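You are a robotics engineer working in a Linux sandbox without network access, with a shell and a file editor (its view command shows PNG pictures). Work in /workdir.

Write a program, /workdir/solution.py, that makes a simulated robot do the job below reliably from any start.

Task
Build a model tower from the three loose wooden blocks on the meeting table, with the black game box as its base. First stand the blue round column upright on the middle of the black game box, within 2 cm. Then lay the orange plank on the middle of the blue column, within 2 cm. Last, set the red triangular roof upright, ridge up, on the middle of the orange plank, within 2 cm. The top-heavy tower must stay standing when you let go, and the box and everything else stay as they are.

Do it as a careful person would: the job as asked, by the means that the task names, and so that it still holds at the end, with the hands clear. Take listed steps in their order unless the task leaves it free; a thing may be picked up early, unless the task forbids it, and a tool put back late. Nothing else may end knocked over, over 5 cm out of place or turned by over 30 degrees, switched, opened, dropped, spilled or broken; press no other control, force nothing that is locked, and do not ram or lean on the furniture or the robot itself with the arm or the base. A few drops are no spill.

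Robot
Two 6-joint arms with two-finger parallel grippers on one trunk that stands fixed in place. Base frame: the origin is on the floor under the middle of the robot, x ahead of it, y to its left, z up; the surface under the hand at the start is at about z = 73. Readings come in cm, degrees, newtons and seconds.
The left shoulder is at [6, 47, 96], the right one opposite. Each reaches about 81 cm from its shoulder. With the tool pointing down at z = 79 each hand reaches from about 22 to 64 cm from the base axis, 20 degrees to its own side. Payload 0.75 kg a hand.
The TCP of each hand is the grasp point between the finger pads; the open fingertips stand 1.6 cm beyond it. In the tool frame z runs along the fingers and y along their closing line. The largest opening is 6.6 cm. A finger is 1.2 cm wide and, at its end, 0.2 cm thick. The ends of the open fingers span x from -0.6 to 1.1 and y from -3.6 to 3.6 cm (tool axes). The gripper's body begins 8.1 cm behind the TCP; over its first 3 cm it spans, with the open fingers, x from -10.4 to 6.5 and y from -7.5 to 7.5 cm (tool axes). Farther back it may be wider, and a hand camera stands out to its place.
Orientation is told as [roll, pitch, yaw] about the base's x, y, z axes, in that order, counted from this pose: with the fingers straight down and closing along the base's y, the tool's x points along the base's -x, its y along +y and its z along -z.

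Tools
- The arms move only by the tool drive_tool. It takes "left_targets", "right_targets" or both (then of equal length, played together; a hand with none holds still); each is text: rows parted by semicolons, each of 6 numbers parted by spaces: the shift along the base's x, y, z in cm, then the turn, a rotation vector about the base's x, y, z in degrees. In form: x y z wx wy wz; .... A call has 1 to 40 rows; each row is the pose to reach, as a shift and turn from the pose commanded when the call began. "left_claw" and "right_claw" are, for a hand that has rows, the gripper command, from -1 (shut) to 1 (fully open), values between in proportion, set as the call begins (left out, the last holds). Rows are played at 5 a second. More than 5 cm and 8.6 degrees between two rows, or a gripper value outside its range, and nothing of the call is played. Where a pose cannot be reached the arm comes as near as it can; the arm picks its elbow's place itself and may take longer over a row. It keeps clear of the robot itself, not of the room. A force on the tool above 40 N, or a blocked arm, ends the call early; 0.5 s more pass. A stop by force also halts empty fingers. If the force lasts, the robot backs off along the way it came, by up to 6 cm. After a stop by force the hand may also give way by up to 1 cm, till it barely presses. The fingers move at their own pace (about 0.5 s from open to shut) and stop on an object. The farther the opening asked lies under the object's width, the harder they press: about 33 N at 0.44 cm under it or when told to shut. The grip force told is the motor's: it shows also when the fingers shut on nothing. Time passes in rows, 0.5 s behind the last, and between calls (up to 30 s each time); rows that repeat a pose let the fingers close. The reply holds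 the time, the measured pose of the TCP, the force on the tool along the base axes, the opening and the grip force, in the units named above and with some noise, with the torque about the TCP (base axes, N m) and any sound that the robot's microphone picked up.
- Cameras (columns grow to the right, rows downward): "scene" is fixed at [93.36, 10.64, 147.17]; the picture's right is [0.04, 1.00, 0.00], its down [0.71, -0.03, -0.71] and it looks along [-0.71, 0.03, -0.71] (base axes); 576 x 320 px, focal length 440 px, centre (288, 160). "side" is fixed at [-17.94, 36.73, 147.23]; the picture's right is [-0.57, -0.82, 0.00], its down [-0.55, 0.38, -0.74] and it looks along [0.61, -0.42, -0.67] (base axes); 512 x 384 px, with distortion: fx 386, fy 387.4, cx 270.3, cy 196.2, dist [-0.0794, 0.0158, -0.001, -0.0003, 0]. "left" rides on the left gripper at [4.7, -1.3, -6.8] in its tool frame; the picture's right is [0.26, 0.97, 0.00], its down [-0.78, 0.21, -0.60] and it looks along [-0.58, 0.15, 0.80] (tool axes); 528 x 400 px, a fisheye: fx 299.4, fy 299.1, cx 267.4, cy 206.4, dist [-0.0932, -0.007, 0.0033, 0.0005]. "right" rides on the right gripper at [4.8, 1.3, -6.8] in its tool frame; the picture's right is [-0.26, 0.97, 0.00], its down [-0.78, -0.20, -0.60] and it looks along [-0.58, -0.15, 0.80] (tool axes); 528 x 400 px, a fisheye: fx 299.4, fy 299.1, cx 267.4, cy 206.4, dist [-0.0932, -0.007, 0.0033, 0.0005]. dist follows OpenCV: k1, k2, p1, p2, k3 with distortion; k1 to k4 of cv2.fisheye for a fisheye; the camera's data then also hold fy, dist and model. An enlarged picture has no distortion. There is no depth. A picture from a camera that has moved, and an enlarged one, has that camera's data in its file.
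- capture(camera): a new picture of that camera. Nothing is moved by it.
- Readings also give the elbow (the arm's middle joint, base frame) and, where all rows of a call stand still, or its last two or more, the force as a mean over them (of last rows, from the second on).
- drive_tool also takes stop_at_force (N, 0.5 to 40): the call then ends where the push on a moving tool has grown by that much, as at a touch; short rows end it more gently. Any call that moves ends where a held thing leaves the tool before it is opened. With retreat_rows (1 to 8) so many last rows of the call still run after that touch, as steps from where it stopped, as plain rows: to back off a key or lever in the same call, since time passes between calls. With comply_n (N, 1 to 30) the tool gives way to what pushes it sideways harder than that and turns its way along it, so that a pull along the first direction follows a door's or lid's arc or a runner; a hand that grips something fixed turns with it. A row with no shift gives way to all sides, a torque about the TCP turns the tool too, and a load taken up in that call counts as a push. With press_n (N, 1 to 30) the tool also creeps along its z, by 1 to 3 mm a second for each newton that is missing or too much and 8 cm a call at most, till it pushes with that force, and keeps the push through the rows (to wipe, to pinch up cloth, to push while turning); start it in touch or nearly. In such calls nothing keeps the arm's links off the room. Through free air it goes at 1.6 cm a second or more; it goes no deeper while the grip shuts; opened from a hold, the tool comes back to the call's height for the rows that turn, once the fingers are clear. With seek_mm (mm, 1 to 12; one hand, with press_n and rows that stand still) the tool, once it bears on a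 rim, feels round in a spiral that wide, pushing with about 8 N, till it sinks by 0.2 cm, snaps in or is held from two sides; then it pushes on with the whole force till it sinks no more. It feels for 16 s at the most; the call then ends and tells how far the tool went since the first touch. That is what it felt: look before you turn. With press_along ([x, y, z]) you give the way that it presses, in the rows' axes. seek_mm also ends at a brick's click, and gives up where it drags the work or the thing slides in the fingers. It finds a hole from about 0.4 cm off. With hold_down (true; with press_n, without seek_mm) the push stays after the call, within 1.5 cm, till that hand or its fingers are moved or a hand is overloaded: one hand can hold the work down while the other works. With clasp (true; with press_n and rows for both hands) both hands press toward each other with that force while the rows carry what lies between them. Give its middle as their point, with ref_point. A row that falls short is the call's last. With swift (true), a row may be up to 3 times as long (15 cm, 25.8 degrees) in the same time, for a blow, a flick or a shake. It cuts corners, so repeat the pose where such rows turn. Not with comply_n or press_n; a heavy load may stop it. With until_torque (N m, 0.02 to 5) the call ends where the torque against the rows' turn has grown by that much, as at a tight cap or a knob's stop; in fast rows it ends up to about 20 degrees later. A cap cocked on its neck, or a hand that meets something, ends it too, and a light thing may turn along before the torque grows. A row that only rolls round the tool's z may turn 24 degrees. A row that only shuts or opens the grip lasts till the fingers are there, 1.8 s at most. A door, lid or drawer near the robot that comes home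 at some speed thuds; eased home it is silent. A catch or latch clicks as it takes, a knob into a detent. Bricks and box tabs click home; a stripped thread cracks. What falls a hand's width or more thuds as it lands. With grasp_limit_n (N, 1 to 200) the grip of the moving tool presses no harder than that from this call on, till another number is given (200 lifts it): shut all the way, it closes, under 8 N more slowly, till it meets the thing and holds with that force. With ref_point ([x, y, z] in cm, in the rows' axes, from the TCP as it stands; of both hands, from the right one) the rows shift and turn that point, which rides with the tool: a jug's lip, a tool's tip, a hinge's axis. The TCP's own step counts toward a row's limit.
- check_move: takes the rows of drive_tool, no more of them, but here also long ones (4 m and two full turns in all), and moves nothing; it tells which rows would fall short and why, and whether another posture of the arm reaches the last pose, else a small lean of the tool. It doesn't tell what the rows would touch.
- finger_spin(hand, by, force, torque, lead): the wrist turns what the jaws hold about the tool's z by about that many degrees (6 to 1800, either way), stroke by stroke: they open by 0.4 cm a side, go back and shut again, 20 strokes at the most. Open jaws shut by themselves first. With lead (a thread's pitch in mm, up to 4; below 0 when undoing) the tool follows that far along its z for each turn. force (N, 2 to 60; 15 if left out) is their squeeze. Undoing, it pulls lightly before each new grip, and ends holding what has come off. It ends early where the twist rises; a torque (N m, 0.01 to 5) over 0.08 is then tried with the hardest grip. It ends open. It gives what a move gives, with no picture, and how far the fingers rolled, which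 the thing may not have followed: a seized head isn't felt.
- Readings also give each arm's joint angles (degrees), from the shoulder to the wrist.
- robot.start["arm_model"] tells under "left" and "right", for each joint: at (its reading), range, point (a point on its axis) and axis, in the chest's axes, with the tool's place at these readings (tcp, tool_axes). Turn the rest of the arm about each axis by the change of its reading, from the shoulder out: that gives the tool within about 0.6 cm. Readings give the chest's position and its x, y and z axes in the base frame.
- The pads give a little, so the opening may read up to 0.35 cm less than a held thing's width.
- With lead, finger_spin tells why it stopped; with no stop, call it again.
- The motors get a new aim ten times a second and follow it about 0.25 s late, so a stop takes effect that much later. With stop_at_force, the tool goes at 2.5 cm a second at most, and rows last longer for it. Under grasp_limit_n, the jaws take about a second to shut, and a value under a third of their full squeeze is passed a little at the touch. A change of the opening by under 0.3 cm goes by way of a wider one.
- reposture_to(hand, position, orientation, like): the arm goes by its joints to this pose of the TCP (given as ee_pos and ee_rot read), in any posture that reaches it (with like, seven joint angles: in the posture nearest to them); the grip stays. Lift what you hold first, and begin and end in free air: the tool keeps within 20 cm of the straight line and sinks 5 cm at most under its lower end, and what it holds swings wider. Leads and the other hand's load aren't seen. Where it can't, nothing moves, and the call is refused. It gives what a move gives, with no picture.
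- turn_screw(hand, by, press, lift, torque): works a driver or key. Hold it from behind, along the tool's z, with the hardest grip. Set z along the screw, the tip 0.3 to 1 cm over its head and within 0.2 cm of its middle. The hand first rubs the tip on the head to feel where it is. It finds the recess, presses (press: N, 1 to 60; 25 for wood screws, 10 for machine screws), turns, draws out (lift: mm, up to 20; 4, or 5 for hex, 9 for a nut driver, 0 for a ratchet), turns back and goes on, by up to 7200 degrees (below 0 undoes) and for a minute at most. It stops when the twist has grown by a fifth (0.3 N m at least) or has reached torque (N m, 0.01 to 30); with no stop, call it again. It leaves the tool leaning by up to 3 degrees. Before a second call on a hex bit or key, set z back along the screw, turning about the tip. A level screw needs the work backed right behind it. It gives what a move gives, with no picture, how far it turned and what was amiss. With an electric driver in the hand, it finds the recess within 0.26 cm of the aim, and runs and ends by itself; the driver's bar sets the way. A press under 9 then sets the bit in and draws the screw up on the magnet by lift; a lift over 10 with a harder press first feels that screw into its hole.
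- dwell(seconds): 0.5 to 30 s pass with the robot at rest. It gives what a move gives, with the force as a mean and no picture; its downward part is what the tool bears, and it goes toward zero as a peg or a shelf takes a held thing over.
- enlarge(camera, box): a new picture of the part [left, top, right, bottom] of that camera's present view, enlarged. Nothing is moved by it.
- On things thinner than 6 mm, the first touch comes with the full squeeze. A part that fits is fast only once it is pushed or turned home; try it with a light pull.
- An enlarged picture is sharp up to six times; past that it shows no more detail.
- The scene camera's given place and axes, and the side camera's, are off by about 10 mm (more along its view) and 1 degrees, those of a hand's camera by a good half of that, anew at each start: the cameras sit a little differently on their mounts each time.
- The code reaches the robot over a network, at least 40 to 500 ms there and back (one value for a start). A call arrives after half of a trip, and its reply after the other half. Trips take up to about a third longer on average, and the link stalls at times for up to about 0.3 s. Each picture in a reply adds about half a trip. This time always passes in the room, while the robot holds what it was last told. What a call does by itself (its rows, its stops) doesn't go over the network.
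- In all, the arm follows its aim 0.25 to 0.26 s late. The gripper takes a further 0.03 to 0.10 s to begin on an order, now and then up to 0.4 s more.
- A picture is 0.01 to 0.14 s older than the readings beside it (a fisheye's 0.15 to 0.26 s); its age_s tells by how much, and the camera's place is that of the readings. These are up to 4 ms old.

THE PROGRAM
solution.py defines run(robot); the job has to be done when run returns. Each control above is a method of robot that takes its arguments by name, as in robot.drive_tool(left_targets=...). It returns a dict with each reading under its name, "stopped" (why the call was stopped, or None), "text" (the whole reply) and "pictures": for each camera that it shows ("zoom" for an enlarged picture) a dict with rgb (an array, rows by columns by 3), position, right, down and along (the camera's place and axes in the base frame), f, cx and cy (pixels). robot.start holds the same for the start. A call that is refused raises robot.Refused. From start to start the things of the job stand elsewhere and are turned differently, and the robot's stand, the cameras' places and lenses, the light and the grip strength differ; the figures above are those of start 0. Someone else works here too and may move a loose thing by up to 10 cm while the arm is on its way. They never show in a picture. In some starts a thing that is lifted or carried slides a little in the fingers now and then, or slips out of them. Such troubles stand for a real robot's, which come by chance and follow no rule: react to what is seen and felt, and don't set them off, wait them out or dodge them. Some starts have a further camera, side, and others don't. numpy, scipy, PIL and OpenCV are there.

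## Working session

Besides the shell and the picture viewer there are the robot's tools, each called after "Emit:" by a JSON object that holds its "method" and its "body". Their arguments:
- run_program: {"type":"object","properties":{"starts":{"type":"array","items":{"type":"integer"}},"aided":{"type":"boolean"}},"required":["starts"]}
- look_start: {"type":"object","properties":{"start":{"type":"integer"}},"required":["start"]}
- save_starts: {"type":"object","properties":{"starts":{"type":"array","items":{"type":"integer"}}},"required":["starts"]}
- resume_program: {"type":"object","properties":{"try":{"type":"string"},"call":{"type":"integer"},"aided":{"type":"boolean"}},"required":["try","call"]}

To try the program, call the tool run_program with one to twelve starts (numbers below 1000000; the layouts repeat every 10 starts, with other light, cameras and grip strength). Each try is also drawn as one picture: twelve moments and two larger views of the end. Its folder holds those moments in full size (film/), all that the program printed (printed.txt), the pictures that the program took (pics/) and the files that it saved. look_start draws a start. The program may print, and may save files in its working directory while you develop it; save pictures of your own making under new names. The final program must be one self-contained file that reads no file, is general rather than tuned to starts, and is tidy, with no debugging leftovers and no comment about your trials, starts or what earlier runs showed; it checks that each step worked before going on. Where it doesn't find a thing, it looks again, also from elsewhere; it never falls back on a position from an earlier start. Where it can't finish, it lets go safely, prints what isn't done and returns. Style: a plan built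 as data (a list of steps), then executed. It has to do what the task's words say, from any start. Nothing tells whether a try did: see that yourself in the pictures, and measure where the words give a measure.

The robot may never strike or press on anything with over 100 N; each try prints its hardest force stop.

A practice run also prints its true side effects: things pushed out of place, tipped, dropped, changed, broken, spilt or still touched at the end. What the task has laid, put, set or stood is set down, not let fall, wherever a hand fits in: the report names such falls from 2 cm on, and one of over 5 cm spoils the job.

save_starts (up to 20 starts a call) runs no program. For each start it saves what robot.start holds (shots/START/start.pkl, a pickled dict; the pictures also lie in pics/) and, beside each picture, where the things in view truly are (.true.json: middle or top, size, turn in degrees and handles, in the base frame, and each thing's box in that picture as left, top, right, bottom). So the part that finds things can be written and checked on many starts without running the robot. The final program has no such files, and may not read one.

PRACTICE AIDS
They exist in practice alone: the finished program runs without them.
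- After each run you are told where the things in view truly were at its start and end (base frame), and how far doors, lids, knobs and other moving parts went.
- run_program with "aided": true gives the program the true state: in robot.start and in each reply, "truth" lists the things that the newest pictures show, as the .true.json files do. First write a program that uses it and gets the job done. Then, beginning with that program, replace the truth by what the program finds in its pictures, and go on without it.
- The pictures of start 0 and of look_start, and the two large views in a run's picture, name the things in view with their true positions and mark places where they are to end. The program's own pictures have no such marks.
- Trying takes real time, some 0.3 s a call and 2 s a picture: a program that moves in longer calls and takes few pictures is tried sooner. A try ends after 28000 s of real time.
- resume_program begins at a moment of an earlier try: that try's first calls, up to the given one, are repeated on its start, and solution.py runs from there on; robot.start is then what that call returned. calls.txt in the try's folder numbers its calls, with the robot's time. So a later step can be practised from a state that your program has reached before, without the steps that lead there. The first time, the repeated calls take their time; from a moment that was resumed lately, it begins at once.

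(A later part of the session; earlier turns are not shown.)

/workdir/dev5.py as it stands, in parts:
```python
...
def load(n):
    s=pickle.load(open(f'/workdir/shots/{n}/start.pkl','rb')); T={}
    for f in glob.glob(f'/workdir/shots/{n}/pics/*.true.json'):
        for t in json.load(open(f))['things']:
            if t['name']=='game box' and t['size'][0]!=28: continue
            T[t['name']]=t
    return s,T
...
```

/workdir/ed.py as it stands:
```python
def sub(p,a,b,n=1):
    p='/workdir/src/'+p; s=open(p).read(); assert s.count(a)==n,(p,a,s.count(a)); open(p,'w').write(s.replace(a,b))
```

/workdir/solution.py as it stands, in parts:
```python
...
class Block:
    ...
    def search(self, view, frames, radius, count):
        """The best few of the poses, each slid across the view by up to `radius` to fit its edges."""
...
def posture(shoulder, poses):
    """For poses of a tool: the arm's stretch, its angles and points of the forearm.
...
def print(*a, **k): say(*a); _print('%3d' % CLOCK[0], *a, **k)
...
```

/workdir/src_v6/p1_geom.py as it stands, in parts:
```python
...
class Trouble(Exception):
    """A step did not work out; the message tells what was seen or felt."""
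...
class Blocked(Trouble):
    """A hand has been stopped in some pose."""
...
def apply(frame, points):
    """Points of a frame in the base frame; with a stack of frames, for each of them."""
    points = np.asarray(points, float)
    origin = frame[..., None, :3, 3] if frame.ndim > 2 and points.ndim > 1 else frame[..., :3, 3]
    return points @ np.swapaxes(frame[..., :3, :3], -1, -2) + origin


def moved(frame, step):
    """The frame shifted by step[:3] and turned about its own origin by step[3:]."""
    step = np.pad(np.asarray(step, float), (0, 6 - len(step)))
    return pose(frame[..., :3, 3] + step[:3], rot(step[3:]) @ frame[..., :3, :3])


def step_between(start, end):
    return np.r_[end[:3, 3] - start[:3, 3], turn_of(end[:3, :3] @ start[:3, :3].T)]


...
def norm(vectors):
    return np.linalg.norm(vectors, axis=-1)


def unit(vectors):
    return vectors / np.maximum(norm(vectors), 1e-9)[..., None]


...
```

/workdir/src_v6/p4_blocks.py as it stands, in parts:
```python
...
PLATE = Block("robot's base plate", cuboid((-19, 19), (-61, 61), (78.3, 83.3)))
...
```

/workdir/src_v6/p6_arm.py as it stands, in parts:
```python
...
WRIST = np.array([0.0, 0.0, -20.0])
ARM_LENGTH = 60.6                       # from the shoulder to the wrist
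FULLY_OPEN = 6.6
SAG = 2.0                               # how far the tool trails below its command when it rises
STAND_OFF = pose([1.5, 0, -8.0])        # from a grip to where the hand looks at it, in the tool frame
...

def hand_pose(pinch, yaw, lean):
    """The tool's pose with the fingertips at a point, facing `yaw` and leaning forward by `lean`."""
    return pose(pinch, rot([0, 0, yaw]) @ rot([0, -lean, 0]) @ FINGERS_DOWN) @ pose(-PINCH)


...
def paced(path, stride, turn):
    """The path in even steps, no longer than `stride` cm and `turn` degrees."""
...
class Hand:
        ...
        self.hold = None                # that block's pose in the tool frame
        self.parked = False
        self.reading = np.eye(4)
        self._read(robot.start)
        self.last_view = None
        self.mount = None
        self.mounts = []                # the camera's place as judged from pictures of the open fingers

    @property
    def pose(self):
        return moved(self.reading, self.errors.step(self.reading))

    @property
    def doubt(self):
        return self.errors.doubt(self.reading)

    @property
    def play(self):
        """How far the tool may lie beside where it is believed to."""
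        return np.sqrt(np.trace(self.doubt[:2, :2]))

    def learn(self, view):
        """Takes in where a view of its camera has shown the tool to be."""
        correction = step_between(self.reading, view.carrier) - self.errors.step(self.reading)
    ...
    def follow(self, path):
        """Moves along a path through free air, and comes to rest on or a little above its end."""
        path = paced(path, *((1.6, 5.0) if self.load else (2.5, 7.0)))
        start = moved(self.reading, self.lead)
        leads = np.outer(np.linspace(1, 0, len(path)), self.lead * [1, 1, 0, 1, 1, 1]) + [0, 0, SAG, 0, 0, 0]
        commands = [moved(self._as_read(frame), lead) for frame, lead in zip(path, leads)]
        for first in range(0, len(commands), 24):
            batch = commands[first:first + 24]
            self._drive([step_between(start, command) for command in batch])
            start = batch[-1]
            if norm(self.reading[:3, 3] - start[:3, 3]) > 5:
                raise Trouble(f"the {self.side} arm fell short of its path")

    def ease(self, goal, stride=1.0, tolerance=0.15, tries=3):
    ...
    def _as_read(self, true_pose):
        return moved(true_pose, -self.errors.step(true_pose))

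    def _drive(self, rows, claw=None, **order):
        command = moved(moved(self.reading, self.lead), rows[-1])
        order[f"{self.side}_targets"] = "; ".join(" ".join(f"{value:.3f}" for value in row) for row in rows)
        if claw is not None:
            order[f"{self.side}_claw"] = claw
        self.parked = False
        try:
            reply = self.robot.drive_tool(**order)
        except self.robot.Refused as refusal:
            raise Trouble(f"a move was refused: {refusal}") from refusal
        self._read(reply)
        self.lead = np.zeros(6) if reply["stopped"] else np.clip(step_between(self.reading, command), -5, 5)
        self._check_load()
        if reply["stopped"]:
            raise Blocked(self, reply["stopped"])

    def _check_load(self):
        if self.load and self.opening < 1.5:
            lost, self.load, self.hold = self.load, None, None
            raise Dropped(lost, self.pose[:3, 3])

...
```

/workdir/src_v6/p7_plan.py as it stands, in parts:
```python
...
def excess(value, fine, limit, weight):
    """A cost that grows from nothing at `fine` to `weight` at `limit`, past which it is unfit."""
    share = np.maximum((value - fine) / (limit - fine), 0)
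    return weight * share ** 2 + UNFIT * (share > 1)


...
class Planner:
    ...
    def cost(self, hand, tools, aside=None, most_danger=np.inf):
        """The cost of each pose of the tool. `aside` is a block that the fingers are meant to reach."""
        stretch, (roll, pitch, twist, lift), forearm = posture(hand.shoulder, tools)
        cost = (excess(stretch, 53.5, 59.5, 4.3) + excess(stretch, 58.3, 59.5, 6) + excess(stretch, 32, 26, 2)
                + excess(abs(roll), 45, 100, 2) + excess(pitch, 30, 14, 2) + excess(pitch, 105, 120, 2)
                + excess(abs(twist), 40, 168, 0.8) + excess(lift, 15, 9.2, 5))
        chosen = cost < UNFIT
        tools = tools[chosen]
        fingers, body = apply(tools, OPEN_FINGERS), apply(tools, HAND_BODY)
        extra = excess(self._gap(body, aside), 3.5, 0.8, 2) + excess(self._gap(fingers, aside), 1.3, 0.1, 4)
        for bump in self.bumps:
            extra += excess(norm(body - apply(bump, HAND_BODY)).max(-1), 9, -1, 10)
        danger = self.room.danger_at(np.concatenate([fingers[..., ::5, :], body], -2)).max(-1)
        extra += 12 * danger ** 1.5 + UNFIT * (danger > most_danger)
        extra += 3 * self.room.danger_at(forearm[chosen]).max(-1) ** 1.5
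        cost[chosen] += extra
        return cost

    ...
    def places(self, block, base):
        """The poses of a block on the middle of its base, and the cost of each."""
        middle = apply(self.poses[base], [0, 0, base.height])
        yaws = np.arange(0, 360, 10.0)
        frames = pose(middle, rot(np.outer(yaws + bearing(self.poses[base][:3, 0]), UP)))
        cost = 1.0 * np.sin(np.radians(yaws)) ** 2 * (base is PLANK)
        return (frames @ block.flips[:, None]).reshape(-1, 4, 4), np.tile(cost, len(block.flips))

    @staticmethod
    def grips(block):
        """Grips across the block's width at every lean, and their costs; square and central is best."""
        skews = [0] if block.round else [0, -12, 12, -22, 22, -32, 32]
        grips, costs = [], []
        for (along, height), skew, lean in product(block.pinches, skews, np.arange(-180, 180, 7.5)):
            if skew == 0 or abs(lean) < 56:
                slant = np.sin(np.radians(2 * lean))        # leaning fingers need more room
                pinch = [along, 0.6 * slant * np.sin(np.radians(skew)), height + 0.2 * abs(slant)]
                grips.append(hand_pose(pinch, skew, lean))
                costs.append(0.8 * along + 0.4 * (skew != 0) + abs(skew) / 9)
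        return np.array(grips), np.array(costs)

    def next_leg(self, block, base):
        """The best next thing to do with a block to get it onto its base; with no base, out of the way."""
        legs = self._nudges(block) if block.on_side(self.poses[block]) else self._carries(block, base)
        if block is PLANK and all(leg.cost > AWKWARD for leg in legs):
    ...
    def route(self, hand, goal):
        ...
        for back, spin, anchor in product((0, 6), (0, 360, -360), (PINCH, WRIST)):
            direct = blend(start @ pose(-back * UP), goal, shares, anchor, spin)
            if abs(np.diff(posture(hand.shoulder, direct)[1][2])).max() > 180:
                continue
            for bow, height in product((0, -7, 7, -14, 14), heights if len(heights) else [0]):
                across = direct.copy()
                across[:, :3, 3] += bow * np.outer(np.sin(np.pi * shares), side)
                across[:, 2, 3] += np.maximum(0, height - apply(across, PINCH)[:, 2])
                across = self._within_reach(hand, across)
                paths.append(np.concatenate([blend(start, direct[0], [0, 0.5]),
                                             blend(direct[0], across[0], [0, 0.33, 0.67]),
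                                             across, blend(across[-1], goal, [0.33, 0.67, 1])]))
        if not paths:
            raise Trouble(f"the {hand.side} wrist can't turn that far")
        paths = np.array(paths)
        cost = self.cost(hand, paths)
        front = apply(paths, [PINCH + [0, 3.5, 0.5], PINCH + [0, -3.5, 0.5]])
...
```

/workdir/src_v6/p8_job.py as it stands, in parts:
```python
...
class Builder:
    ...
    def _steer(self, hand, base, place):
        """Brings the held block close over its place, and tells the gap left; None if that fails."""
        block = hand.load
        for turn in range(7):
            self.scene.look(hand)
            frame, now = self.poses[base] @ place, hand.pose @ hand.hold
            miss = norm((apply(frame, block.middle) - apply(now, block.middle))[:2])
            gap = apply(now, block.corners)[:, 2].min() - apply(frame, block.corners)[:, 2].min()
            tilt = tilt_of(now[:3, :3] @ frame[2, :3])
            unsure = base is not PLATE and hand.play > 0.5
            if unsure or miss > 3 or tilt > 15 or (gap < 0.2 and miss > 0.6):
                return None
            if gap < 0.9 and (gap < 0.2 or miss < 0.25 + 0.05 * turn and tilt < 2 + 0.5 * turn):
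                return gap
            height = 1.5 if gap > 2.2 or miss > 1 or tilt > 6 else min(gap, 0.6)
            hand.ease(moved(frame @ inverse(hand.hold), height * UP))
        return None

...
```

```bash
cd /workdir; cat runs/028_start137/dbg.txt | cut -c1-200 | head -30; python - <<'E'
import pickle,numpy as np
from solution import *
L=pickle.load(open('runs/028_start137/log.pkl','rb'))
n=0
for e in L:
    if e[0]=='route' and n<1:
        p=e[2]; sh=np.array([6,-47,96.])
        st,an,_=posture(sh,p)
        print(np.c_[p[:,:3,3],st,np.array(an).T].round(1))
    if e[0]=='call' and n<2:
        n+=1; print(e[1],e[2]); print(e[3]['text'])
print(L[0][1]['arm_model'])
E
```

```text
cat: runs/028_start137/dbg.txt: No such file or directory
Traceback (most recent call last):
  File "<stdin>", line 3, in <module>
FileNotFoundError: [Errno 2] No such file or directory: 'runs/028_start137/log.pkl'
```

```bash
cd /workdir; cat runs/029_start137/dbg.txt | cut -c1-200 | head -8; python - <<'E'
import pickle,numpy as np
from solution import *
import builtins; print=builtins.print
L=pickle.load(open('runs/029_start137/log.pkl','rb'))
n=0
for e in L:
    if e[0]=='route' and n<1:
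        p=e[2]; sh=np.array([6,-47,96.])
        st,an,_=posture(sh,p)
        print(np.c_[p[:,:3,3],st,np.array(an).T].round(1))
    if e[0]=='call' and n<1:
        n+=1; print(e[1],e[2]); print(e[3]['text'])
print(L[0][1]['arm_model'])
E
```

```text
  0 survey {'me box': ([51.0, 5.7, 77.0], 14, 0), 'd roof': ([21.4, -1.9, 73.0], 47, 0), ' plank': ([41.5, 34.5, 73.0], 45, 0), 'column': ([49.1, 33.6, 73.0], 0, 0)} cpu 25
  0 LEG carry blue column left cost 0.5 along 0 skew 0 [49.1 33.6 75.3] yaw -80 lean -30 d 51.1 q [24. 76. 41. 30.] 
  0   route r worst 10.5 top 105
  1 Trouble: the right arm fell short of its path.
  1   route l worst 4.2 top 101
  2   route r worst 217.9 top 107
  2 Trouble: a move was refused: row 1 steps farther than a row can; nothing moved.
  2   route r worst 217.9 top 107
[[ 28.8  -0.6 106.1  60.1  -0.2 113.5  64.3  37.5]
 [ 28.8  -0.6 106.1  60.1  -0.2 113.5  64.3  37.5]
 [ 28.8  -0.6 106.1  60.1  -0.2 113.5  64.3  37.5]
 [ 28.5  -1.2 106.1  59.5  -0.2 110.3  64.3  41.4]
 [ 28.2  -1.9 106.1  58.9  -0.2 108.   64.3  44.4]
 [ 27.9  -2.5 106.1  58.3  -0.2 106.1  64.3  46.9]
 [ 27.5  -2.5 105.9  58.1  -0.2 105.3  62.3  47.6]
 [ 26.7  -3.5 105.7  56.9  -0.3 102.2  60.4  51.8]
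 [ 25.7  -5.  105.6  55.3  -0.3  99.   58.4  56.6]
 [ 24.8  -6.5 105.4  53.7  -0.3  96.4  56.4  60.8]
 [ 23.9  -7.9 105.3  52.2  -0.3  94.2  54.4  64.7]
 [ 23.1  -9.4 105.1  50.7  -0.3  92.4  52.3  68.3]
 [ 22.3 -10.9 104.9  49.2  -0.3  90.9  50.1  71.7]
 [ 21.7 -12.4 104.8  47.8  -0.3  89.6  47.8  74.9]
 [ 21.1 -13.9 104.6  46.4  -0.3  88.5  45.3  78. ]
 [ 20.7 -15.4 104.4  45.1  -0.3  87.6  42.6  81. ]
 [ 20.4 -17.  104.3  43.8  -0.3  86.9  39.7  83.9]
 [ 20.1 -18.5 104.1  42.5  -0.3  86.3  36.5  86.7]
 [ 20.1 -20.  103.9  41.4  -0.3  85.8  33.1  89.4]
 [ 20.1 -21.6 103.8  40.2  -0.3  85.5  29.3  92. ]
 [ 20.2 -23.2 103.6  39.2  -0.3  85.3  25.2  94.5]
 [ 20.5 -24.8 103.4  38.2  -0.3  85.1  20.7  96.8]
 [ 20.8 -26.4 103.3  37.3  -0.2  85.1  15.7  99. ]
 [ 21.3 -28.  103.1  36.5  -0.2  85.1  10.4 100.9]
 [ 21.8 -29.6 102.9  35.8  -0.2  85.1   4.6 102.7]
 [ 22.4 -31.2 102.8  35.1  -0.2  85.1  -1.6 104.2]
 [ 23.  -32.8 102.6  34.6  -0.1  85.   -8.2 105.3]
 [ 23.7 -34.4 102.4  34.2  -0.1  85.  -15.  106.2]
 [ 24.5 -36.1 102.3  33.9  -0.   84.8 -22.  106.7]
 [ 25.2 -37.7 102.1  33.7  -0.   84.5 -29.2 107. ]
 [ 25.2 -37.7 102.1  33.7   0.   84.5 -29.2 107. ]
 [ 25.2 -37.7 102.1  33.7  -0.   84.5 -29.2 107. ]
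 [ 25.2 -37.7 102.1  33.7  -0.   84.5 -29.2 107. ]]
drive_tool {'right_targets': '0.000 -0.000 2.000 -0.002 0.001 -0.000; -1.047 -1.874 1.933 0.017 -0.004 0.928; -2.392 -3.400 1.614 0.105 -0.030 5.370; -3.723 -5.403 1.387 0.169 -0.045 8.526; -4.981 -7.454 1.156 0.235 -0.057 11.741; -6.115 -9.573 0.919 0.303 -0.065 15.043; -7.110 -11.761 0.676 0.373 -0.071 18.427; -7.883 -14.036 0.426 0.446 -0.073 21.908; -8.436 -16.372 0.171 0.521 -0.072 25.449; -8.692 -18.760 -0.086 0.597 -0.067 29.024; -8.691 -21.160 -0.341 0.673 -0.058 32.580; -8.413 -23.546 -0.592 0.748 -0.046 36.075; -7.927 -25.898 -0.837 0.821 -0.031 39.489; -7.248 -28.204 -1.075 0.892 -0.014 42.805; -6.446 -30.471 -1.308 0.961 0.006 46.044; -5.539 -32.698 -1.535 1.027 0.027 49.209; -4.576 -34.903 -1.759 1.091 0.051 52.329; -3.584 -37.095 -1.981 1.154 0.078 55.426'}
clock: 25.9
left_ee_pos: [40.44, 40.23, 97.65]
left_ee_rot: [0.1, 0.5, 0.0]
left_ft_force: [0.6, 0.7, -0.4]
left_wrist_torque: [0.05, 0.04, 0.0]
left_grip_width: 6.6
left_gripper_force: 0.0
left_joint angles: [11.1, 0.9, 0.0, 105.1, 0.0, 74.5, 11.0]
left_elbow: [12.29, 45.8, 125.92]
right_ee_pos: [28.94, -1.02, 107.85]
right_ee_rot: [-0.2, 0.3, 0.2]
right_ft_force: [-6.1, -11.0, -3.7]
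right_wrist_torque: [0.25, -0.19, -0.05]
right_grip_width: 6.6
right_gripper_force: 0.1
right_joint angles: [63.4, 44.9, 0.0, 15.7, 0.2, 119.8, 63.3]
right_elbow: [17.41, -24.29, 113.1]
right hand out of reach, approached as far as the arm can: row 1 (row 1: joint 5 at its end (1 is at the shoulder); short by 0.6 cm and 0.0 degrees)
right joints allow a turn about the tool's z of: [110.0, -230.0]
chest position: [0.01, 0.0, 96.01]
chest axes: [[1.0, 0.0, 0.0], [0.0, 1.0, 0.0], [0.0, 0.0, 1.0]]
{'left': {'at': [11.17, 0.92, 0.0, 105.1, -0.1, 74.49, 11.06], 'range': [[-175.0, 175.0], [-104.0, 70.0], [0.0, 0.0], [2.0, 178.0], [-175.0, 175.0], [-105.0, 126.0], [-175.0, 175.0]], 'point': [[6.0, 47.0, -4.8], [6.0, 47.0, 0.0], [6.0, 47.0, 0.0], [12.32, 45.75, 29.9], [31.17, 42.03, 24.38], [40.6, 40.17, 21.62], [40.51, 40.2, 11.14]], 'axis': [[0.0, 0.0, -1.0], [0.1938, 0.9811, 0.0], [0.0, 0.0, 0.0], [0.1938, 0.9811, 0.0], [-0.9429, 0.1862, 0.2761], [0.1942, 0.981, 0.0017], [0.0085, -0.0034, 1.0]], 'slides': [False, False, False, False, False, False, False], 'tcp': [40.44, 40.23, 1.64], 'tool_axes': [[-1.0, 0.0016, 0.0077], [0.0016, 1.0, 0.0034], [-0.0077, 0.0034, -1.0]]}, 'right': {'at': [63.5, 39.79, 0.0, 29.44, 0.03, 111.64, 63.28], 'range': [[-175.0, 175.0], [-104.0, 70.0], [0.0, 0.0], [2.0, 178.0], [-175.0, 175.0], [-105.0, 126.0], [-175.0, 175.0]], 'point': [[6.0, -47.0, -4.8], [6.0, -47.0, 0.0], [6.0, -47.0, 0.0], [16.61, -25.72, 19.24], [24.96, -8.99, 26.33], [29.13, -0.62, 29.88], [29.05, -0.76, 19.4]], 'axis': [[0.0, 0.0, 1.0], [-0.8949, 0.4463, 0.0], [0.0, 0.0, 0.0], [-0.8949, 0.4463, 0.0], [0.4173, 0.8368, 0.3546], [-0.895, 0.4461, 0.0004], [-0.0072, -0.0134, -0.9999]], 'slides': [False, False, False, False, False, False, False], 'tcp': [28.99, -0.89, 9.91], 'tool_axes':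 [[-1.0, -0.0031, 0.0064], [-0.0031, 0.9999, -0.0134], [-0.0064, -0.0134, -0.9999]]}}
```

```bash
cd /workdir; sed -n 20,125p runs/029_start133/dbg.txt | cut -c1-210
```

```text
 35      eased, miss [ 0.25 -0.29  0.5  -0.69 -0.52 -0.15]
 37    look l lid 58/59 58/59 58/59. roll 1.0 off [-0.4  0.4 -0.1] [ 0.4  0.9 -0.1] sd 0.11 load [0.92, 0.88] max 0.92 of 2 w 3.43 mid [0.11 0.02 0.82] err [0.1  0.04 0.09] tilt 0.7/1
 38    touch_down True gap 0.07 moved [-0.   -0.03 -0.02 -0.07 -0.07 -0.11]
 42    look l lid 127/133 127/133 121/158. roll 0.9 off [-0.5  0.4 -0.1] [ 0.4  0.9 -0.1] sd 0.14 
 42      inspect blue column True credit 0.89 shown 1.00 pinch [5.84 0.98 8.08] err [ 0.16 -0.01 -0.  ] tilt 0.0/0
 42   PUT [0.24, inf, inf]
 42 LEG carry orange plank left cost 4.4 along 0 skew -12 [59.2 18.5 74.2] yaw 32 lean 30 d 56.1 q [ 34.  58. -86.  19.] 
 42   route l worst 0.2 top 85
 45    look l lid  roll 2.0 off [-0.5  0.3 -0.1] [-0.2  1.6  0.4] sd 0.59 
 45      inspect orange plank True credit 0.85 shown 1.00 pinch [-5.39  1.56  9.11] err [ 0.36 -0.15  0.  ] tilt 0.0/0
 56      eased, miss [ 0.12 -0.14  0.5  -0.19 -0.31 -0.26]
 58    look l lid  roll 2.0 off [-0.6  0.3 -0.2] [-0.3  1.7  0.4] sd 0.60 
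 58      inspect orange plank True credit 0.83 shown 1.00 pinch [0.07 0.16 3.6 ] err [ 0.36 -0.21  0.  ] tilt 0.0/0
 61      eased, miss [-0.07 -0.06 -0.01 -0.25 -0.18 -0.03]
 63    look l lid  roll 2.0 off [-0.6  0.3 -0.2] [-0.3  1.8  0.4] sd 0.56 
 63      inspect orange plank True credit 0.99 shown 1.00 pinch [ 0.04 -0.18  1.21] err [ 0.39 -0.19 -0.  ] tilt 0.0/0
 64    shut 3.89
 66    look l lid  roll 2.0 off [-0.6  0.3 -0.2] [-0.5  2.   0.4] sd 0.52 load [0.8, 0.96] max 0.96 of 2 w 3.89 mid [ 0.74 -0.01  1.12] err [ 0.36 -0.25  0.01] tilt 0.8/0
 66   place [50.5 -0.  83.2] yaw -50 lean 30 d 54.9 q [-3. 41.  6. 31.]
 66   vantage [5.03 8.04 0.  ]
 66   route l worst 2.7 top 87
 69    look l lid 79/82 79/82 80/82. roll 1.2 off [-0.4  0.2 -0. ] [-0.3  1.1 -0.6] sd 0.37 load [0.81, 0.69] max 0.82 of 76 w 3.89 mid [ 0.75 -0.02  1.13] err [ 0.26 -0.04 -0.11] tilt 0.1/1
 69      inspect blue column True credit 0.70 shown 1.00 pinch [ 3.08 -8.97 11.77] err [ 0.15 -0.09 -0.  ] tilt 0.0/0
 69   route l worst 0.5 top 89
 72    look l lid  roll 1.3 off [-0.5  0.3 -0. ] [ 0.   1.3 -0.5] sd 0.50 load [0.88, 0.74] max 0.88 of 2 w 3.89 mid [ 0.75 -0.02  1.1 ] err [ 0.14 -0.05  0.  ] tilt 0.6/1
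 73 Trouble: the orange plank could not be brought onto its place.
 73   place [50.5 -0.  83.2] yaw -50 lean 29 d 55.0 q [-2. 42.  5. 31.]
 73   vantage [4.99 8.07 0.  ]
 73   route l worst 1.2 top 91
 76    look l lid 84/84 84/84 84/84. roll 1.3 off [-0.4  0.3  0. ] [-0.3  1.1 -0.6] sd 0.37 load [0.83, 0.67] max 0.84 of 76 w 3.89 mid [ 0.76 -0.02  1.12] err [ 0.19 -0.08  0.01] tilt 0.3/1
 76      inspect blue column True credit 0.73 shown 1.00 pinch [ 3.28 -8.9  11.67] err [ 0.16 -0.06 -0.  ] tilt 0.0/0
 76   route l worst 0.5 top 89
 79    look l lid  roll 1.4 off [-0.5  0.3  0. ] [ 0.   1.2 -0.5] sd 0.50 load [0.86, 0.76] max 0.86 of 2 w 3.89 mid [ 0.76 -0.02  1.1 ] err [0.14 0.   0.04] tilt 0.8/2
 86      eased, miss [ 0.08 -0.    0.36 -0.19 -0.14 -0.09]
 88    look l lid  roll 1.4 off [-0.5  0.3  0. ] [ 0.   1.3 -0.5] sd 0.54 load [0.86, 0.84] max 0.86 of 2 w 3.89 mid [ 0.76 -0.02  1.1 ] err [ 0.06 -0.1   0.1 ] tilt 0.3/1
 89 Trouble: the orange plank could not be brought onto its place.
 89   place [50.5 -0.1 83.2] yaw -60 lean 30 d 55.3 q [-10.  43.  22.  30.]
 89   vantage [6.31 7.09 0.  ]
 89   route l worst 0.9 top 87
 92    look l lid 69/70 69/70 70/72. roll 1.4 off [-0.5  0.2  0.1] [-0.6  1.  -0.7] sd 0.37 load [0.89, 0.74] max 0.89 of 2 w 3.89 mid [ 0.76 -0.02  1.1 ] err [ 0.23 -0.03 -0.08] tilt 0.5/1
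 92      inspect blue column True credit 0.66 shown 1.00 pinch [ 1.77 -9.19 11.65] err [ 0.17 -0.08 -0.  ] tilt 0.0/0
 92   route l worst 0.8 top 89
 95    look l lid  roll 1.4 off [-0.5  0.3  0.1] [-0.3  1.1 -0.6] sd 0.50 load [0.94, 0.74] max 0.94 of 2 w 3.89 mid [ 0.76 -0.01  1.11] err [0.16 0.03 0.05] tilt 0.8/1
 96 Trouble: the orange plank could not be brought onto its place.
 96   place [36.3 15.2 74.2] yaw 31 lean 29 d 43.1 q [  40.   50. -119.   40.]
 96   route l worst 1.1 top 91
 99    look l lid 21/22 21/22 21/22. roll 2.6 off [-0.5  0.4 -0.1] [-0.   1.7  0.5] sd 0.64 load [0.95, 0.94] max 0.95 of 2 w 3.89 mid [ 0.77 -0.02  1.12] err [ 0.37 -0.13  0.03] tilt 0.6/2
107      eased, miss [-0.03  0.12  0.12  0.1  -0.02 -0.11]
109    look l lid  roll 2.6 off [-0.5  0.4 -0.1] [-0.   1.7  0.5] sd 0.65 load [0.95, 0.96] max 0.96 of 2 w 3.89 mid [ 0.77 -0.01  1.11] err [ 0.28 -0.23 -0.03] tilt 0.9/1
112      eased, miss [-0.05 -0.01  0.14 -0.27 -0.23  0.2 ]
114    look l lid  roll 2.6 off [-0.5  0.4 -0.1] [-0.   1.7  0.5] sd 0.65 load [0.95, 0.95] max 0.95 of 2 w 3.89 mid [ 0.78 -0.02  1.11] err [ 0.31 -0.25 -0.05] tilt 0.0/2
117    touch_down True gap 0.44 moved [ 0.02 -0.13 -0.37 -0.27 -0.05  0.05]
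121    look l lid  roll 2.8 off [-0.5  0.4 -0.1] [0.1 1.7 0.7] sd 0.65 
121      inspect orange plank True credit 0.87 shown 1.00 pinch [-4.81  1.2   7.78] err [ 0.35 -0.21 -0.  ] tilt 0.0/0
121   PUT [0.24, inf, inf]
121   route l worst 0.3 top 101
128 survey {'me box': ([50.4, 0.0, 77.0], -31, 0), 'd roof': ([24.0, -10.5, 73.0], 45, 0), ' plank': ([36.2, 14.8, 73.0], 30, 0), 'column': ([50.3, 0.2, 77.0], 129, 0)} cpu 43
128 LEG carry orange plank left cost 1.8 along 0 skew 0 [36.2 14.8 74.2] yaw 30 lean 37 d 43.4 q [  49.   54. -129.   38.] 
128   route l worst 1.4 top 103
131    look l lid 28/36 28/36 28/36. roll 2.7 off [-0.5  0.8 -0.1] [0.5 1.9 1.2] sd 0.48 
131      inspect orange plank True credit 0.84 shown 1.00 pinch [-5.39  0.86  8.67] err [ 0.19  0.18 -0.  ] tilt 0.0/0
139      eased, miss [ 0.03 -0.14  0.04 -0.36 -0.08 -0.19]
141    look l lid  roll 2.6 off [-0.6  0.6 -0.1] [0.4 1.8 1. ] sd 0.53 
141      inspect orange plank True credit 0.96 shown 0.96 pinch [0.18 0.19 4.12] err [ 0.14  0.06 -0.  ] tilt 0.0/0
144      eased, miss [-0.02 -0.15 -0.01 -0.1  -0.08 -0.38]
146    look l lid  roll 2.7 off [-0.6  0.6 -0.1] [0.6 1.6 1. ] sd 0.53 
146      inspect orange plank True credit 0.91 shown 1.00 pinch [0.07 0.06 1.17] err [ 0.17  0.02 -0.  ] tilt 0.0/0
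147    shut 3.89
149    look l lid  roll 2.7 off [-0.6  0.6 -0.1] [0.5 1.7 1. ] sd 0.50 load [0.86, 0.87] max 0.87 of 2 w 3.89 mid [0.48 0.07 1.18] err [0.18 0.02 0.01] tilt 0.1/0
149   place [50.3  0.1 83.1] yaw -30 lean 37 d 52.8 q [ 24.  32. -37.  34.]
149   vantage [1.91 9.29 0.  ]
149   route l worst 0.4 top 87
152    look l lid 61/70 61/70 74/84. roll 1.2 off [-0.4  0.5 -0.1] [ 0.6  1.1 -0. ] sd 0.35 load [0.93, 0.93] max 0.93 of 2 w 3.89 mid [0.49 0.07 1.18] err [0.24 0.01 0.07] tilt 1.7/2
152      inspect blue column True credit 0.86 shown 1.00 pinch [ 6.96 -7.39 10.75] err [ 0.18 -0.12 -0.  ] tilt 0.0/0
152   route l worst 0.0 top 88
155    look l lid  roll 1.4 off [-0.4  0.5 -0.1] [0.8 1.3 0. ] sd 0.49 load [0.89, 0.85] max 0.89 of 2 w 3.89 mid [0.49 0.06 1.16] err [0.14 0.04 0.17] tilt 1.1/2
162      eased, miss [-0.06  0.18  0.1  -0.13  0.13  0.39]
164    look l lid 24/26 24/26 23/25. roll 1.4 off [-0.4  0.5 -0.1] [ 0.7  1.3 -0. ] sd 0.53 load [0.9, 0.86] max 0.90 of 2 w 3.89 mid [0.49 0.06 1.15] err [ 0.1  -0.06  0.18] tilt 0.3/1
165 Trouble: the orange plank could not be brought onto its place.
165   place [50.2  0.1 83.1] yaw -80 lean 38 d 54.6 q [-35.  44.  62.  30.]
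165   vantage [-8.88 -1.49  0.  ]
165   route l worst 0.0 top 87
168    look l lid 63/82 63/82 65/82. roll 0.0 off [-0.4 -0.1  0.2] [ 0.1  1.  -0.7] sd 0.35 load [0.89, 0.94] max 0.94 of 2 w 3.89 mid [0.49 0.15 1.22] err [ 0.2  -0.23 -0.09] tilt 3.1/2
168      inspect blue column True credit 0.85 shown 1.00 pinch [5.   8.14 9.63] err [ 0.01  0.13 -0.  ] tilt 0.0/0
168   route l worst 0.3 top 87
171    look l lid 31/33 31/33 33/34. roll 0.8 off [-0.4 -0.1  0.2] [-0.1  0.8 -0.6] sd 0.33 load [0.91, 0.92] max 0.92 of 2 w 3.89 mid [0.49 0.15 1.22] err [ 0.25 -0.35 -0.08] tilt 0.4/1
175      eased, miss [-0.06  0.01 -0.07  0.23  0.25 -0.04]
177    look l lid 36/36 36/36 35/35. roll 1.0 off [-0.4  0.   0.2] [-0.2  0.7 -0.6] sd 0.25 load [0.93, 0.92] max 0.93 of 2 w 3.89 mid [0.5  0.15 1.22] err [ 0.2  -0.27 -0.05] tilt 0.5/1
180      eased, miss [-0.02  0.05  0.05 -0.03 -0.12  0.1 ]
182    look l lid 33/36 33/36 34/35. roll 1.1 off [-0.4  0.   0.2] [-0.4  0.7 -0.6] sd 0.22 load [0.93, 0.9] max 0.93 of 2 w 3.89 mid [0.5  0.15 1.22] err [ 0.27 -0.18 -0.11] tilt 0.1/0
188    touch_down True gap 0.58 moved [ 0.15 -0.21 -0.66 -0.58 -0.67  0.06]
192    look l lid 168/175 168/175 167/173. roll 1.2 off [-0.5  0.1  0.3] [-1.   0.5 -0.5] sd 0.18 
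192      inspect orange plank True credit 0.93 shown 1.00 pinch [-6.87 -0.44  6.11] err [ 0.19 -0.19 -0.  ] tilt 0.0/0
192   PUT [0.24, 0.31, inf]
192   route l worst 0.0 top 101
199 survey {'me box': ([50.4, 0.0, 77.0], -31, 0), 'column': ([50.3, 0.2, 77.0], 129, 0), 'd roof': ([24.0, -10.5, 73.0], 45, 0), ' plank': ([50.4, -0.1, 82.0], -80, 0)} cpu 50
199 LEG carry red roof left cost 3.2 along 0 skew 0 [ 24.  -10.5  74.5] yaw -135 lean 37 d 55.7 q [-43.  59.  96.  18.] 
199   route l worst 0.2 top 103
202    look l lid  roll 1.6 off [-0.5  0.1  0.3] [-0.9  1.4 -0.3] sd 0.62 
202      inspect red roof True credit 0.92 shown 1.00 pinch [6.52 0.46 8.49] err [-0.11  0.21  0.05] tilt 0.0/0
210      eased, miss [ 0.01  0.01 -0.01 -0.11 -0.16 -0.05]
212    look l lid  roll 1.5 off [-0.5  0.1  0.4] [-0.8  1.4 -0.3] sd 0.58 
212      inspect red roof True credit 0.96 shown 1.00 pinch [ 0.   -0.05  4.5 ] err [-0.16  0.19  0.05] tilt 0.0/0
219      eased, miss [-0.07 -0.01  0.19  0.05  0.01  0.05]
221    look l lid  roll 1.5 off [-0.5  0.1  0.4] [-0.8  1.4 -0.3] sd 0.56 
221      inspect red roof True credit 1.00 shown 1.00 pinch [ 0.08 -0.02  1.25] err [-0.16  0.18  0.05] tilt 0.0/0
```

```bash
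cd /workdir; python - <<'E'
import pickle,numpy as np,glob,re
L=pickle.load(open('runs/029_start137/log.pkl','rb')) if 0 else None
rows=[]
for f in sorted(glob.glob('runs/*/dbg.txt')):
    if int(f.split('/')[1][:3])<9: continue
    mode=None
    for l in open(f):
        if 'vantage' in l: mode='v'; k=0
        if 'PUT' in l or 'Trouble' in l: mode=None
        m=re.search(r'look . lid.* sd ([\d.]+) load.* err \[([^\]]*)\]',l)
        if m and mode:
            k+=1
            if k>1: rows.append((float(m[1]),np.hypot(*map(float,m[2].split()[:2])),k,f))
a=np.array([r[:3] for r in rows])
for lo,hi in((0,.2),(.2,.3),(.3,.4),(.4,.45),(.45,.5),(.5,.55),(.55,1)):
    e=a[(a[:,0]>=lo)&(a[:,0]<hi),1]
    if len(e): print(lo,hi,len(e),np.percentile(e,[50,90,100]).round(2))
print(sorted(rows,key=lambda r:-r[1])[:8])
E
python - <<'E'
import pickle
from solution import *
import builtins; print=builtins.print
L=pickle.load(open('runs/029_start137/log.pkl','rb'))
e=[e for e in L if e[0]=='call'][0]
print({k:v for k,v in e[3].items() if k!='text' and not k.startswith('left')})
import glob,collections
c=collections.Counter()
for f in sorted(glob.glob('runs/*/log.pkl')):
    try: L=pickle.load(open(f,'rb'))
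    except Exception as x: continue
    for e in L:
        if e[0]=='call' and e[1]=='drive_tool' and 'out of reach' in e[3]['text']:
            print(f,[l for l in e[3]['text'].split('\n') if 'out of reach' in l][0][:200], len([v for k,v in e[2].items() if 'targets' in k][0].split(';')))
E
```

```text
0 0.2 58 [0.16 0.28 1.14]
0.2 0.3 58 [0.19 0.33 0.45]
0.3 0.4 35 [0.17 0.38 0.52]
0.4 0.45 1 [0.16 0.16 0.16]
0.45 0.5 3 [0.15 0.38 0.44]
0.5 0.55 8 [0.16 0.25 0.27]
[(0.19, np.float64(1.135693620656557), 4, 'runs/014_start21/dbg.txt'), (0.33, np.float64(0.5197114584074514), 2, 'runs/024_start97/dbg.txt'), (0.23, np.float64(0.44654227123532214), 2, 'runs/022_start89/dbg.txt'), (0.47, np.float64(0.439089968002003), 2, 'runs/022_start81/dbg.txt'), (0.33, np.float64(0.4301162633521313), 2, 'runs/029_start133/dbg.txt'), (0.31, np.float64(0.4197618372363071), 2, 'runs/024_start96/dbg.txt'), (0.3, np.float64(0.41785164831552357), 2, 'runs/022_start89/dbg.txt'), (0.22, np.float64(0.3996248240537617), 4, 'runs/024_start96/dbg.txt')]
{'stopped': None, 'clock': 25.9, 'right_ee_pos': [28.94, -1.02, 107.85], 'right_ee_rot': [-0.2, 0.3, 0.2], 'right_ft_force': [-6.1, -11.0, -3.7], 'right_wrist_torque': [0.25, -0.19, -0.05], 'right_grip_width': 6.6, 'right_gripper_force': 0.1, 'right_joint angles': [63.4, 44.9, 0.0, 15.7, 0.2, 119.8, 63.3], 'right_elbow': [17.41, -24.29, 113.1], 'right hand out of reach, approached as far as the arm can': 'row 1 (row 1: joint 5 at its end (1 is at the shoulder); short by 0.6 cm and 0.0 degrees)', "right joints allow a turn about the tool's z of": [110.0, -230.0], 'chest position': [0.01, 0.0, 96.01], 'chest axes': [[1.0, 0.0, 0.0], [0.0, 1.0, 0.0], [0.0, 0.0, 1.0]], 'truth': [{'name': 'toy column', 'centre': [50.3, 32.6, 75.5], 'size': [3.6, 3.6, 5.0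], 'yaw': 63.0, 'tilt': 0, 'foot_top_z': [73.0, 78.0]}, {'name': 'game box', 'centre': [51.8, 4.6, 75.0], 'size': [28.0, 19.0, 4.0], 'yaw': 14.0, 'tilt': 0, 'foot_top_z': [73.0, 77.0]}, {'name': 'toy plank', 'centre': [42.6, 33.4, 74.0], 'size': [8.0, 4.0, 2.0], 'yaw': -135.0, 'tilt': 0, 'foot_top_z': [73.0, 75.0]}, {'name': 'toy roof', 'centre': [21.5, -3.0, 74.7], 'size': [7.0, 4.0, 3.5], 'yaw': -135.0, 'tilt': 0, 'foot_top_z': [73.0, 76.5]}, {'name': 'torn carton front flap', 'centre': [54.8, 61.5, 96.6], 'handles': [[54.5, 61.7, 98.4]], 'moves': 'turns', 'axis': [-0.47, -0.88, 0.0], 'pivot': [55.2, 61.3, 93.7], 'now': 100.0, 'shut_open': [0.0, 130.0]}, {'name': 'bag of wetsuits', 'centre': [72.7, 52.0, 91.3], 'size': [36.9, 36.9, 35.7], 'yaw': -118.0, 'tilt': 0, 'foot_top_z': [73.4, 109.1]}, {'name': 'torn carton', 'centre': [72.7, 52.0, 83.0], 'size': [40.0, 40.0, 20.0], 'yaw': -118.0, 'tilt': 0, 'foot_top_z': [73.0, 93.0]}]}
runs/018_start106/log.pkl left hand out of reach, approached as far as the arm can: row 9 (row 9: joint 2 at its end (1 is at the shoulder); short by 0.0 cm and 0.0 degrees) 12
runs/018_start106/log.pkl left hand out of reach, approached as far as the arm can: row 2 (row 2: joint 2 at its end (1 is at the shoulder); short by 0.0 cm and 0.0 degrees) 26
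runs/018_start106/log.pkl left hand out of reach, approached as far as the arm can: row 1 (row 1: joint 2 at its end (1 is at the shoulder); short by 0.7 cm and 0.0 degrees) 1
runs/018_start106/log.pkl left hand out of reach, approached as far as the arm can: row 1 (row 1: joint 2 at its end (1 is at the shoulder); short by 0.8 cm and 1.0 degrees) 1
runs/018_start106/log.pkl left hand out of reach, approached as far as the arm can: row 1 (row 1: joint 2 at its end (1 is at the shoulder); short by 0.6 cm and 0.0 degrees) 1
runs/018_start106/log.pkl left hand out of reach, approached as far as the arm can: row 1 (row 1: joint 2 at its end (1 is at the shoulder); short by 0.6 cm and 0.0 degrees) 1
runs/018_start106/log.pkl left hand out of reach, approached as far as the arm can: row 1 (row 1: joint 2 at its end (1 is at the shoulder); short by 0.7 cm and 0.0 degrees) 2
runs/018_start106/log.pkl left hand out of reach, approached as far as the arm can: row 1 (row 1: joint 2 at its end (1 is at the shoulder); short by 0.7 cm and 0.0 degrees) 2
runs/018_start106/log.pkl left hand out of reach, approached as far as the arm can: row 1 (row 1: joint 2 at its end (1 is at the shoulder); short by 0.5 cm and 0.0 degrees) 3
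runs/018_start106/log.pkl left hand out of reach, approached as far as the arm can: row 1 (row 1: joint 2 at its end (1 is at the shoulder); short by 0.8 cm and 0.0 degrees) 2
runs/018_start106/log.pkl left hand out of reach, approached as far as the arm can: row 1 (row 1: joint 2 at its end (1 is at the shoulder); short by 0.7 cm and 0.0 degrees) 2
runs/018_start106/log.pkl left hand out of reach, approached as far as the arm can: row 1 (row 1: joint 2 at its end (1 is at the shoulder); short by 0.8 cm and 0.0 degrees) 2
runs/018_start106/log.pkl left hand out of reach, approached as far as the arm can: row 1 (row 1: joint 2 at its end (1 is at the shoulder); short by 0.7 cm and 1.0 degrees) 1
runs/018_start106/log.pkl left hand out of reach, approached as far as the arm can: row 1 (row 1: joint 2 at its end (1 is at the shoulder); short by 0.6 cm and 1.0 degrees) 2
runs/018_start106/log.pkl left hand out of reach, approached as far as the arm can: row 1 (row 1: joint 2 at its end (1 is at the shoulder); short by 0.6 cm and 1.0 degrees) 2
runs/018_start106/log.pkl left hand out of reach, approached as far as the arm can: row 1 (row 1: joint 2 at its end (1 is at the shoulder); short by 0.6 cm and 1.0 degrees) 2
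runs/018_start106/log.pkl left hand out of reach, approached as far as the arm can: row 1 (row 1: joint 2 at its end (1 is at the shoulder); short by 0.6 cm and 0.0 degrees) 2
runs/018_start106/log.pkl left hand out of reach, approached as far as the arm can: row 1 (row 1: joint 2 at its end (1 is at the shoulder); short by 0.6 cm and 1.0 degrees) 1
runs/018_start106/log.pkl left hand out of reach, approached as far as the arm can: row 1 (row 1: joint 2 at its end (1 is at the shoulder); short by 0.6 cm and 1.0 degrees) 2
runs/018_start106/log.pkl left hand out of reach, approached as far as the arm can: row 1 (row 1: joint 2 at its end (1 is at the shoulder); short by 0.6 cm and 1.0 degrees) 2
runs/018_start106/log.pkl left hand out of reach, approached as far as the arm can: row 1 (row 1: joint 2 at its end (1 is at the shoulder); short by 0.6 cm and 1.0 degrees) 2
runs/018_start106/log.pkl left hand out of reach, approached as far as the arm can: row 1 (row 1: joint 2 at its end (1 is at the shoulder); short by 0.6 cm and 1.0 degrees) 2
runs/018_start106/log.pkl left hand out of reach, approached as far as the arm can: row 3 (row 3: joint 2 at its end (1 is at the shoulder); short by 0.0 cm and 0.0 degrees) 12
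runs/018_start106/log.pkl left hand out of reach, approached as far as the arm can: row 2 (row 2: joint 2 at its end (1 is at the shoulder); short by 0.4 cm and 0.0 degrees) 2
runs/018_start106/log.pkl left hand out of reach, approached as far as the arm can: row 1 (row 1: joint 2 at its end (1 is at the shoulder); short by 0.7 cm and 0.0 degrees) 2
runs/018_start106/log.pkl left hand out of reach, approached as far as the arm can: row 1 (row 1: joint 2 at its end (1 is at the shoulder); short by 0.7 cm and 0.0 degrees) 3
runs/018_start106/log.pkl left hand out of reach, approached as far as the arm can: row 1 (row 1: joint 2 at its end (1 is at the shoulder); short by 0.8 cm and 1.0 degrees) 4
runs/018_start106/log.pkl left hand out of reach, approached as far as the arm can: row 1 (row 1: joint 2 at its end (1 is at the shoulder); short by 0.8 cm and 0.0 degrees) 5
runs/018_start106/log.pkl left hand out of reach, approached as far as the arm can: row 1 (row 1: joint 2 at its end (1 is at the shoulder); short by 0.8 cm and 0.0 degrees) 6
runs/018_start106/log.pkl left hand out of reach, approached as far as the arm can: row 1 (row 1: joint 2 at its end (1 is at the shoulder); short by 0.9 cm and 0.0 degrees) 6
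runs/029_start137/log.pkl right hand out of reach, approached as far as the arm can: row 1 (row 1: joint 5 at its end (1 is at the shoulder); short by 0.6 cm and 0.0 degrees) 18
```

```bash
cd /workdir; cat > /tmp/e.py <<'E'
from ed import sub
sub('p6_arm.py', '''def hand_pose(pinch, yaw, lean):''', '''def within_reach(shoulder, tools, stretch):
    """The poses, drawn toward the shoulder where they would stretch the arm farther than this."""
    line = apply(tools, WRIST) - shoulder
    pulled = tools.copy()
    pulled[:, :2, 3] -= np.maximum(0, norm(line) - stretch)[:, None] * unit(line[:, :2])
    return pulled


def hand_pose(pinch, yaw, lean):''')
sub('p6_arm.py', '''ARM_LENGTH = 60.6                       # from the shoulder to the wrist
''', '''ARM_LENGTH = 60.6                       # from the shoulder to the wrist
MOST_STRETCH = 59.5                     # how much of that length is used
''')
sub('p6_arm.py', '''        path = paced(path, *((1.6, 5.0) if self.load else (2.5, 7.0)))
        start = moved(self.reading, self.lead)
        leads = np.outer(np.linspace(1, 0, len(path)), self.lead * [1, 1, 0, 1, 1, 1]) + [0, 0, SAG, 0, 0, 0]
        commands = [moved(self._as_read(frame), lead) for frame, lead in zip(path, leads)]
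        for first in range(0, len(commands), 24):
            batch = commands[first:first + 24]
            self._drive([step_between(start, command) for command in batch])
            start = batch[-1]
            if norm(self.reading[:3, 3] - start[:3, 3]) > 5:
                raise Trouble(f"the {self.side} arm fell short of its path")
''', '''        pace = (1.6, 5.0) if self.load else (2.5, 7.0)
        path = paced(path, *pace)
        leads = np.outer(np.linspace(1, 0, len(path)), self.lead * [1, 1, 0, 1, 1, 1]) + [0, 0, SAG, 0, 0, 0]
        aims = np.array([moved(self._as_read(frame), lead) for frame, lead in zip(path, leads)])
        aims = paced([self.command, *within_reach(self.shoulder, aims, MOST_STRETCH)], *pace)
        for first in range(1, len(aims), 24):
            self._drive([step_between(self.command, aim) for aim in aims[first:first + 24]])
''')
sub('p6_arm.py', '''    @property
    def doubt(self):
        return self.errors.doubt(self.reading)
''', '''    @property
    def command(self):
        return moved(self.reading, self.lead)

    @property
    def doubt(self):
        return self.errors.doubt(self.reading)
''')
sub('p6_arm.py', '''        command = moved(moved(self.reading, self.lead), rows[-1])
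''', '''        aim = moved(self.command, rows[-1])
''')
sub('p6_arm.py', '''        self.lead = np.zeros(6) if reply["stopped"] else np.clip(step_between(self.reading, command), -5, 5)
        self._check_load()
        if reply["stopped"]:
            raise Blocked(self, reply["stopped"])
''', '''        miss, cut_short = step_between(self.reading, aim), "out of reach" in reply["text"]
        self.lead = np.zeros(6) if reply["stopped"] or cut_short else miss
        self._check_load()
        if reply["stopped"] or norm(miss[:3]) + 0.2 * norm(miss[3:]) > (2.5 if cut_short else 6):
            raise Blocked(self, reply["stopped"] or "it fell short of its path")
''')
sub('p7_plan.py', '''across = self._within_reach(hand, across)''', '''across = within_reach(hand.shoulder, across, MOST_STRETCH - 1.5)''')
sub('p7_plan.py', '''

    @staticmethod
    def _within_reach(hand, tools):
        line = apply(tools, WRIST) - hand.shoulder
        pulled = tools.copy()
        pulled[:, :2, 3] -= np.maximum(0, norm(line) - 58.0)[:, None] * unit(line[:, :2])
        return pulled
''', '\n')
sub('p7_plan.py', '''        cost = (excess(stretch, 53.5, 59.5, 4.3) + excess(stretch, 58.3, 59.5, 6) + excess(stretch, 32, 26, 2)
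                + excess(abs(roll), 45, 100, 2) + excess(pitch, 30, 14, 2) + excess(pitch, 105, 120, 2)
                + excess(abs(twist), 40, 168, 0.8) + excess(lift, 15, 9.2, 5))
''', '''        cost = (excess(stretch, 53.5, MOST_STRETCH, 4.3) + excess(stretch, 58.3, MOST_STRETCH, 6)
                + excess(stretch, 32, 26, 2) + excess(lift, 15, 9.2, 5) + excess(abs(roll), 45, 100, 2)
                + excess(pitch, 30, 14, 2) + excess(pitch, 105, 120, 2) + excess(abs(twist), 40, 168, 0.8))
''')
sub('p8_job.py', "unsure = base is not PLATE and hand.play > 0.5", "unsure = turn == 0 and base is not PLATE and hand.play > 0.55")
E
PYTHONPATH=. python /tmp/e.py; grep -n "order" src/p6_arm.py; grep -n "_drive(" src/p*.py; tail -12 src/p7_plan.py | cat -A | cut -c1-100 | tail -8
```

```text
231:    def _drive(self, rows, claw=None, **order):
233:        order[f"{self.side}_targets"] = "; ".join(" ".join(f"{value:.3f}" for value in row) for row in rows)
235:            order[f"{self.side}_claw"] = claw
238:            reply = self.robot.drive_tool(**order)
src/p6_arm.py:172:            self._drive([step_between(self.command, aim) for aim in aims[first:first + 24]])
src/p6_arm.py:185:            self._drive([miss * (row + 1) / rows for row in range(rows)])
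src/p6_arm.py:187:                self._drive(np.outer([0.5, 1], -self.lead))
src/p6_arm.py:201:            self._drive([np.r_[-step * UP, 0, 0, 0]])
src/p6_arm.py:206:                    self._drive([np.r_[(pressed - 0.2) * UP, 0, 0, 0]])
src/p6_arm.py:214:        self._drive(np.zeros((5, 6)), claw=-1)
src/p6_arm.py:226:        self._drive(np.zeros((4, 6)), claw=1)
src/p6_arm.py:231:    def _drive(self, rows, claw=None, **order):
        amid = set_out & (travelled < travelled[:, -1:] - 3)$
        total = 0.04 * np.sum((cost[:, 1:] + 0.6) * steps, -1) + 0.3 * np.max(cost[:, 1:] * amid, -1
        best = np.argmin(total)$
        if np.max(cost[best, 1:] * amid[best]) >= UNFIT:$
            raise Trouble(f"there is no free path for the {hand.side} hand")$
        return paths[best]$
$
$
```

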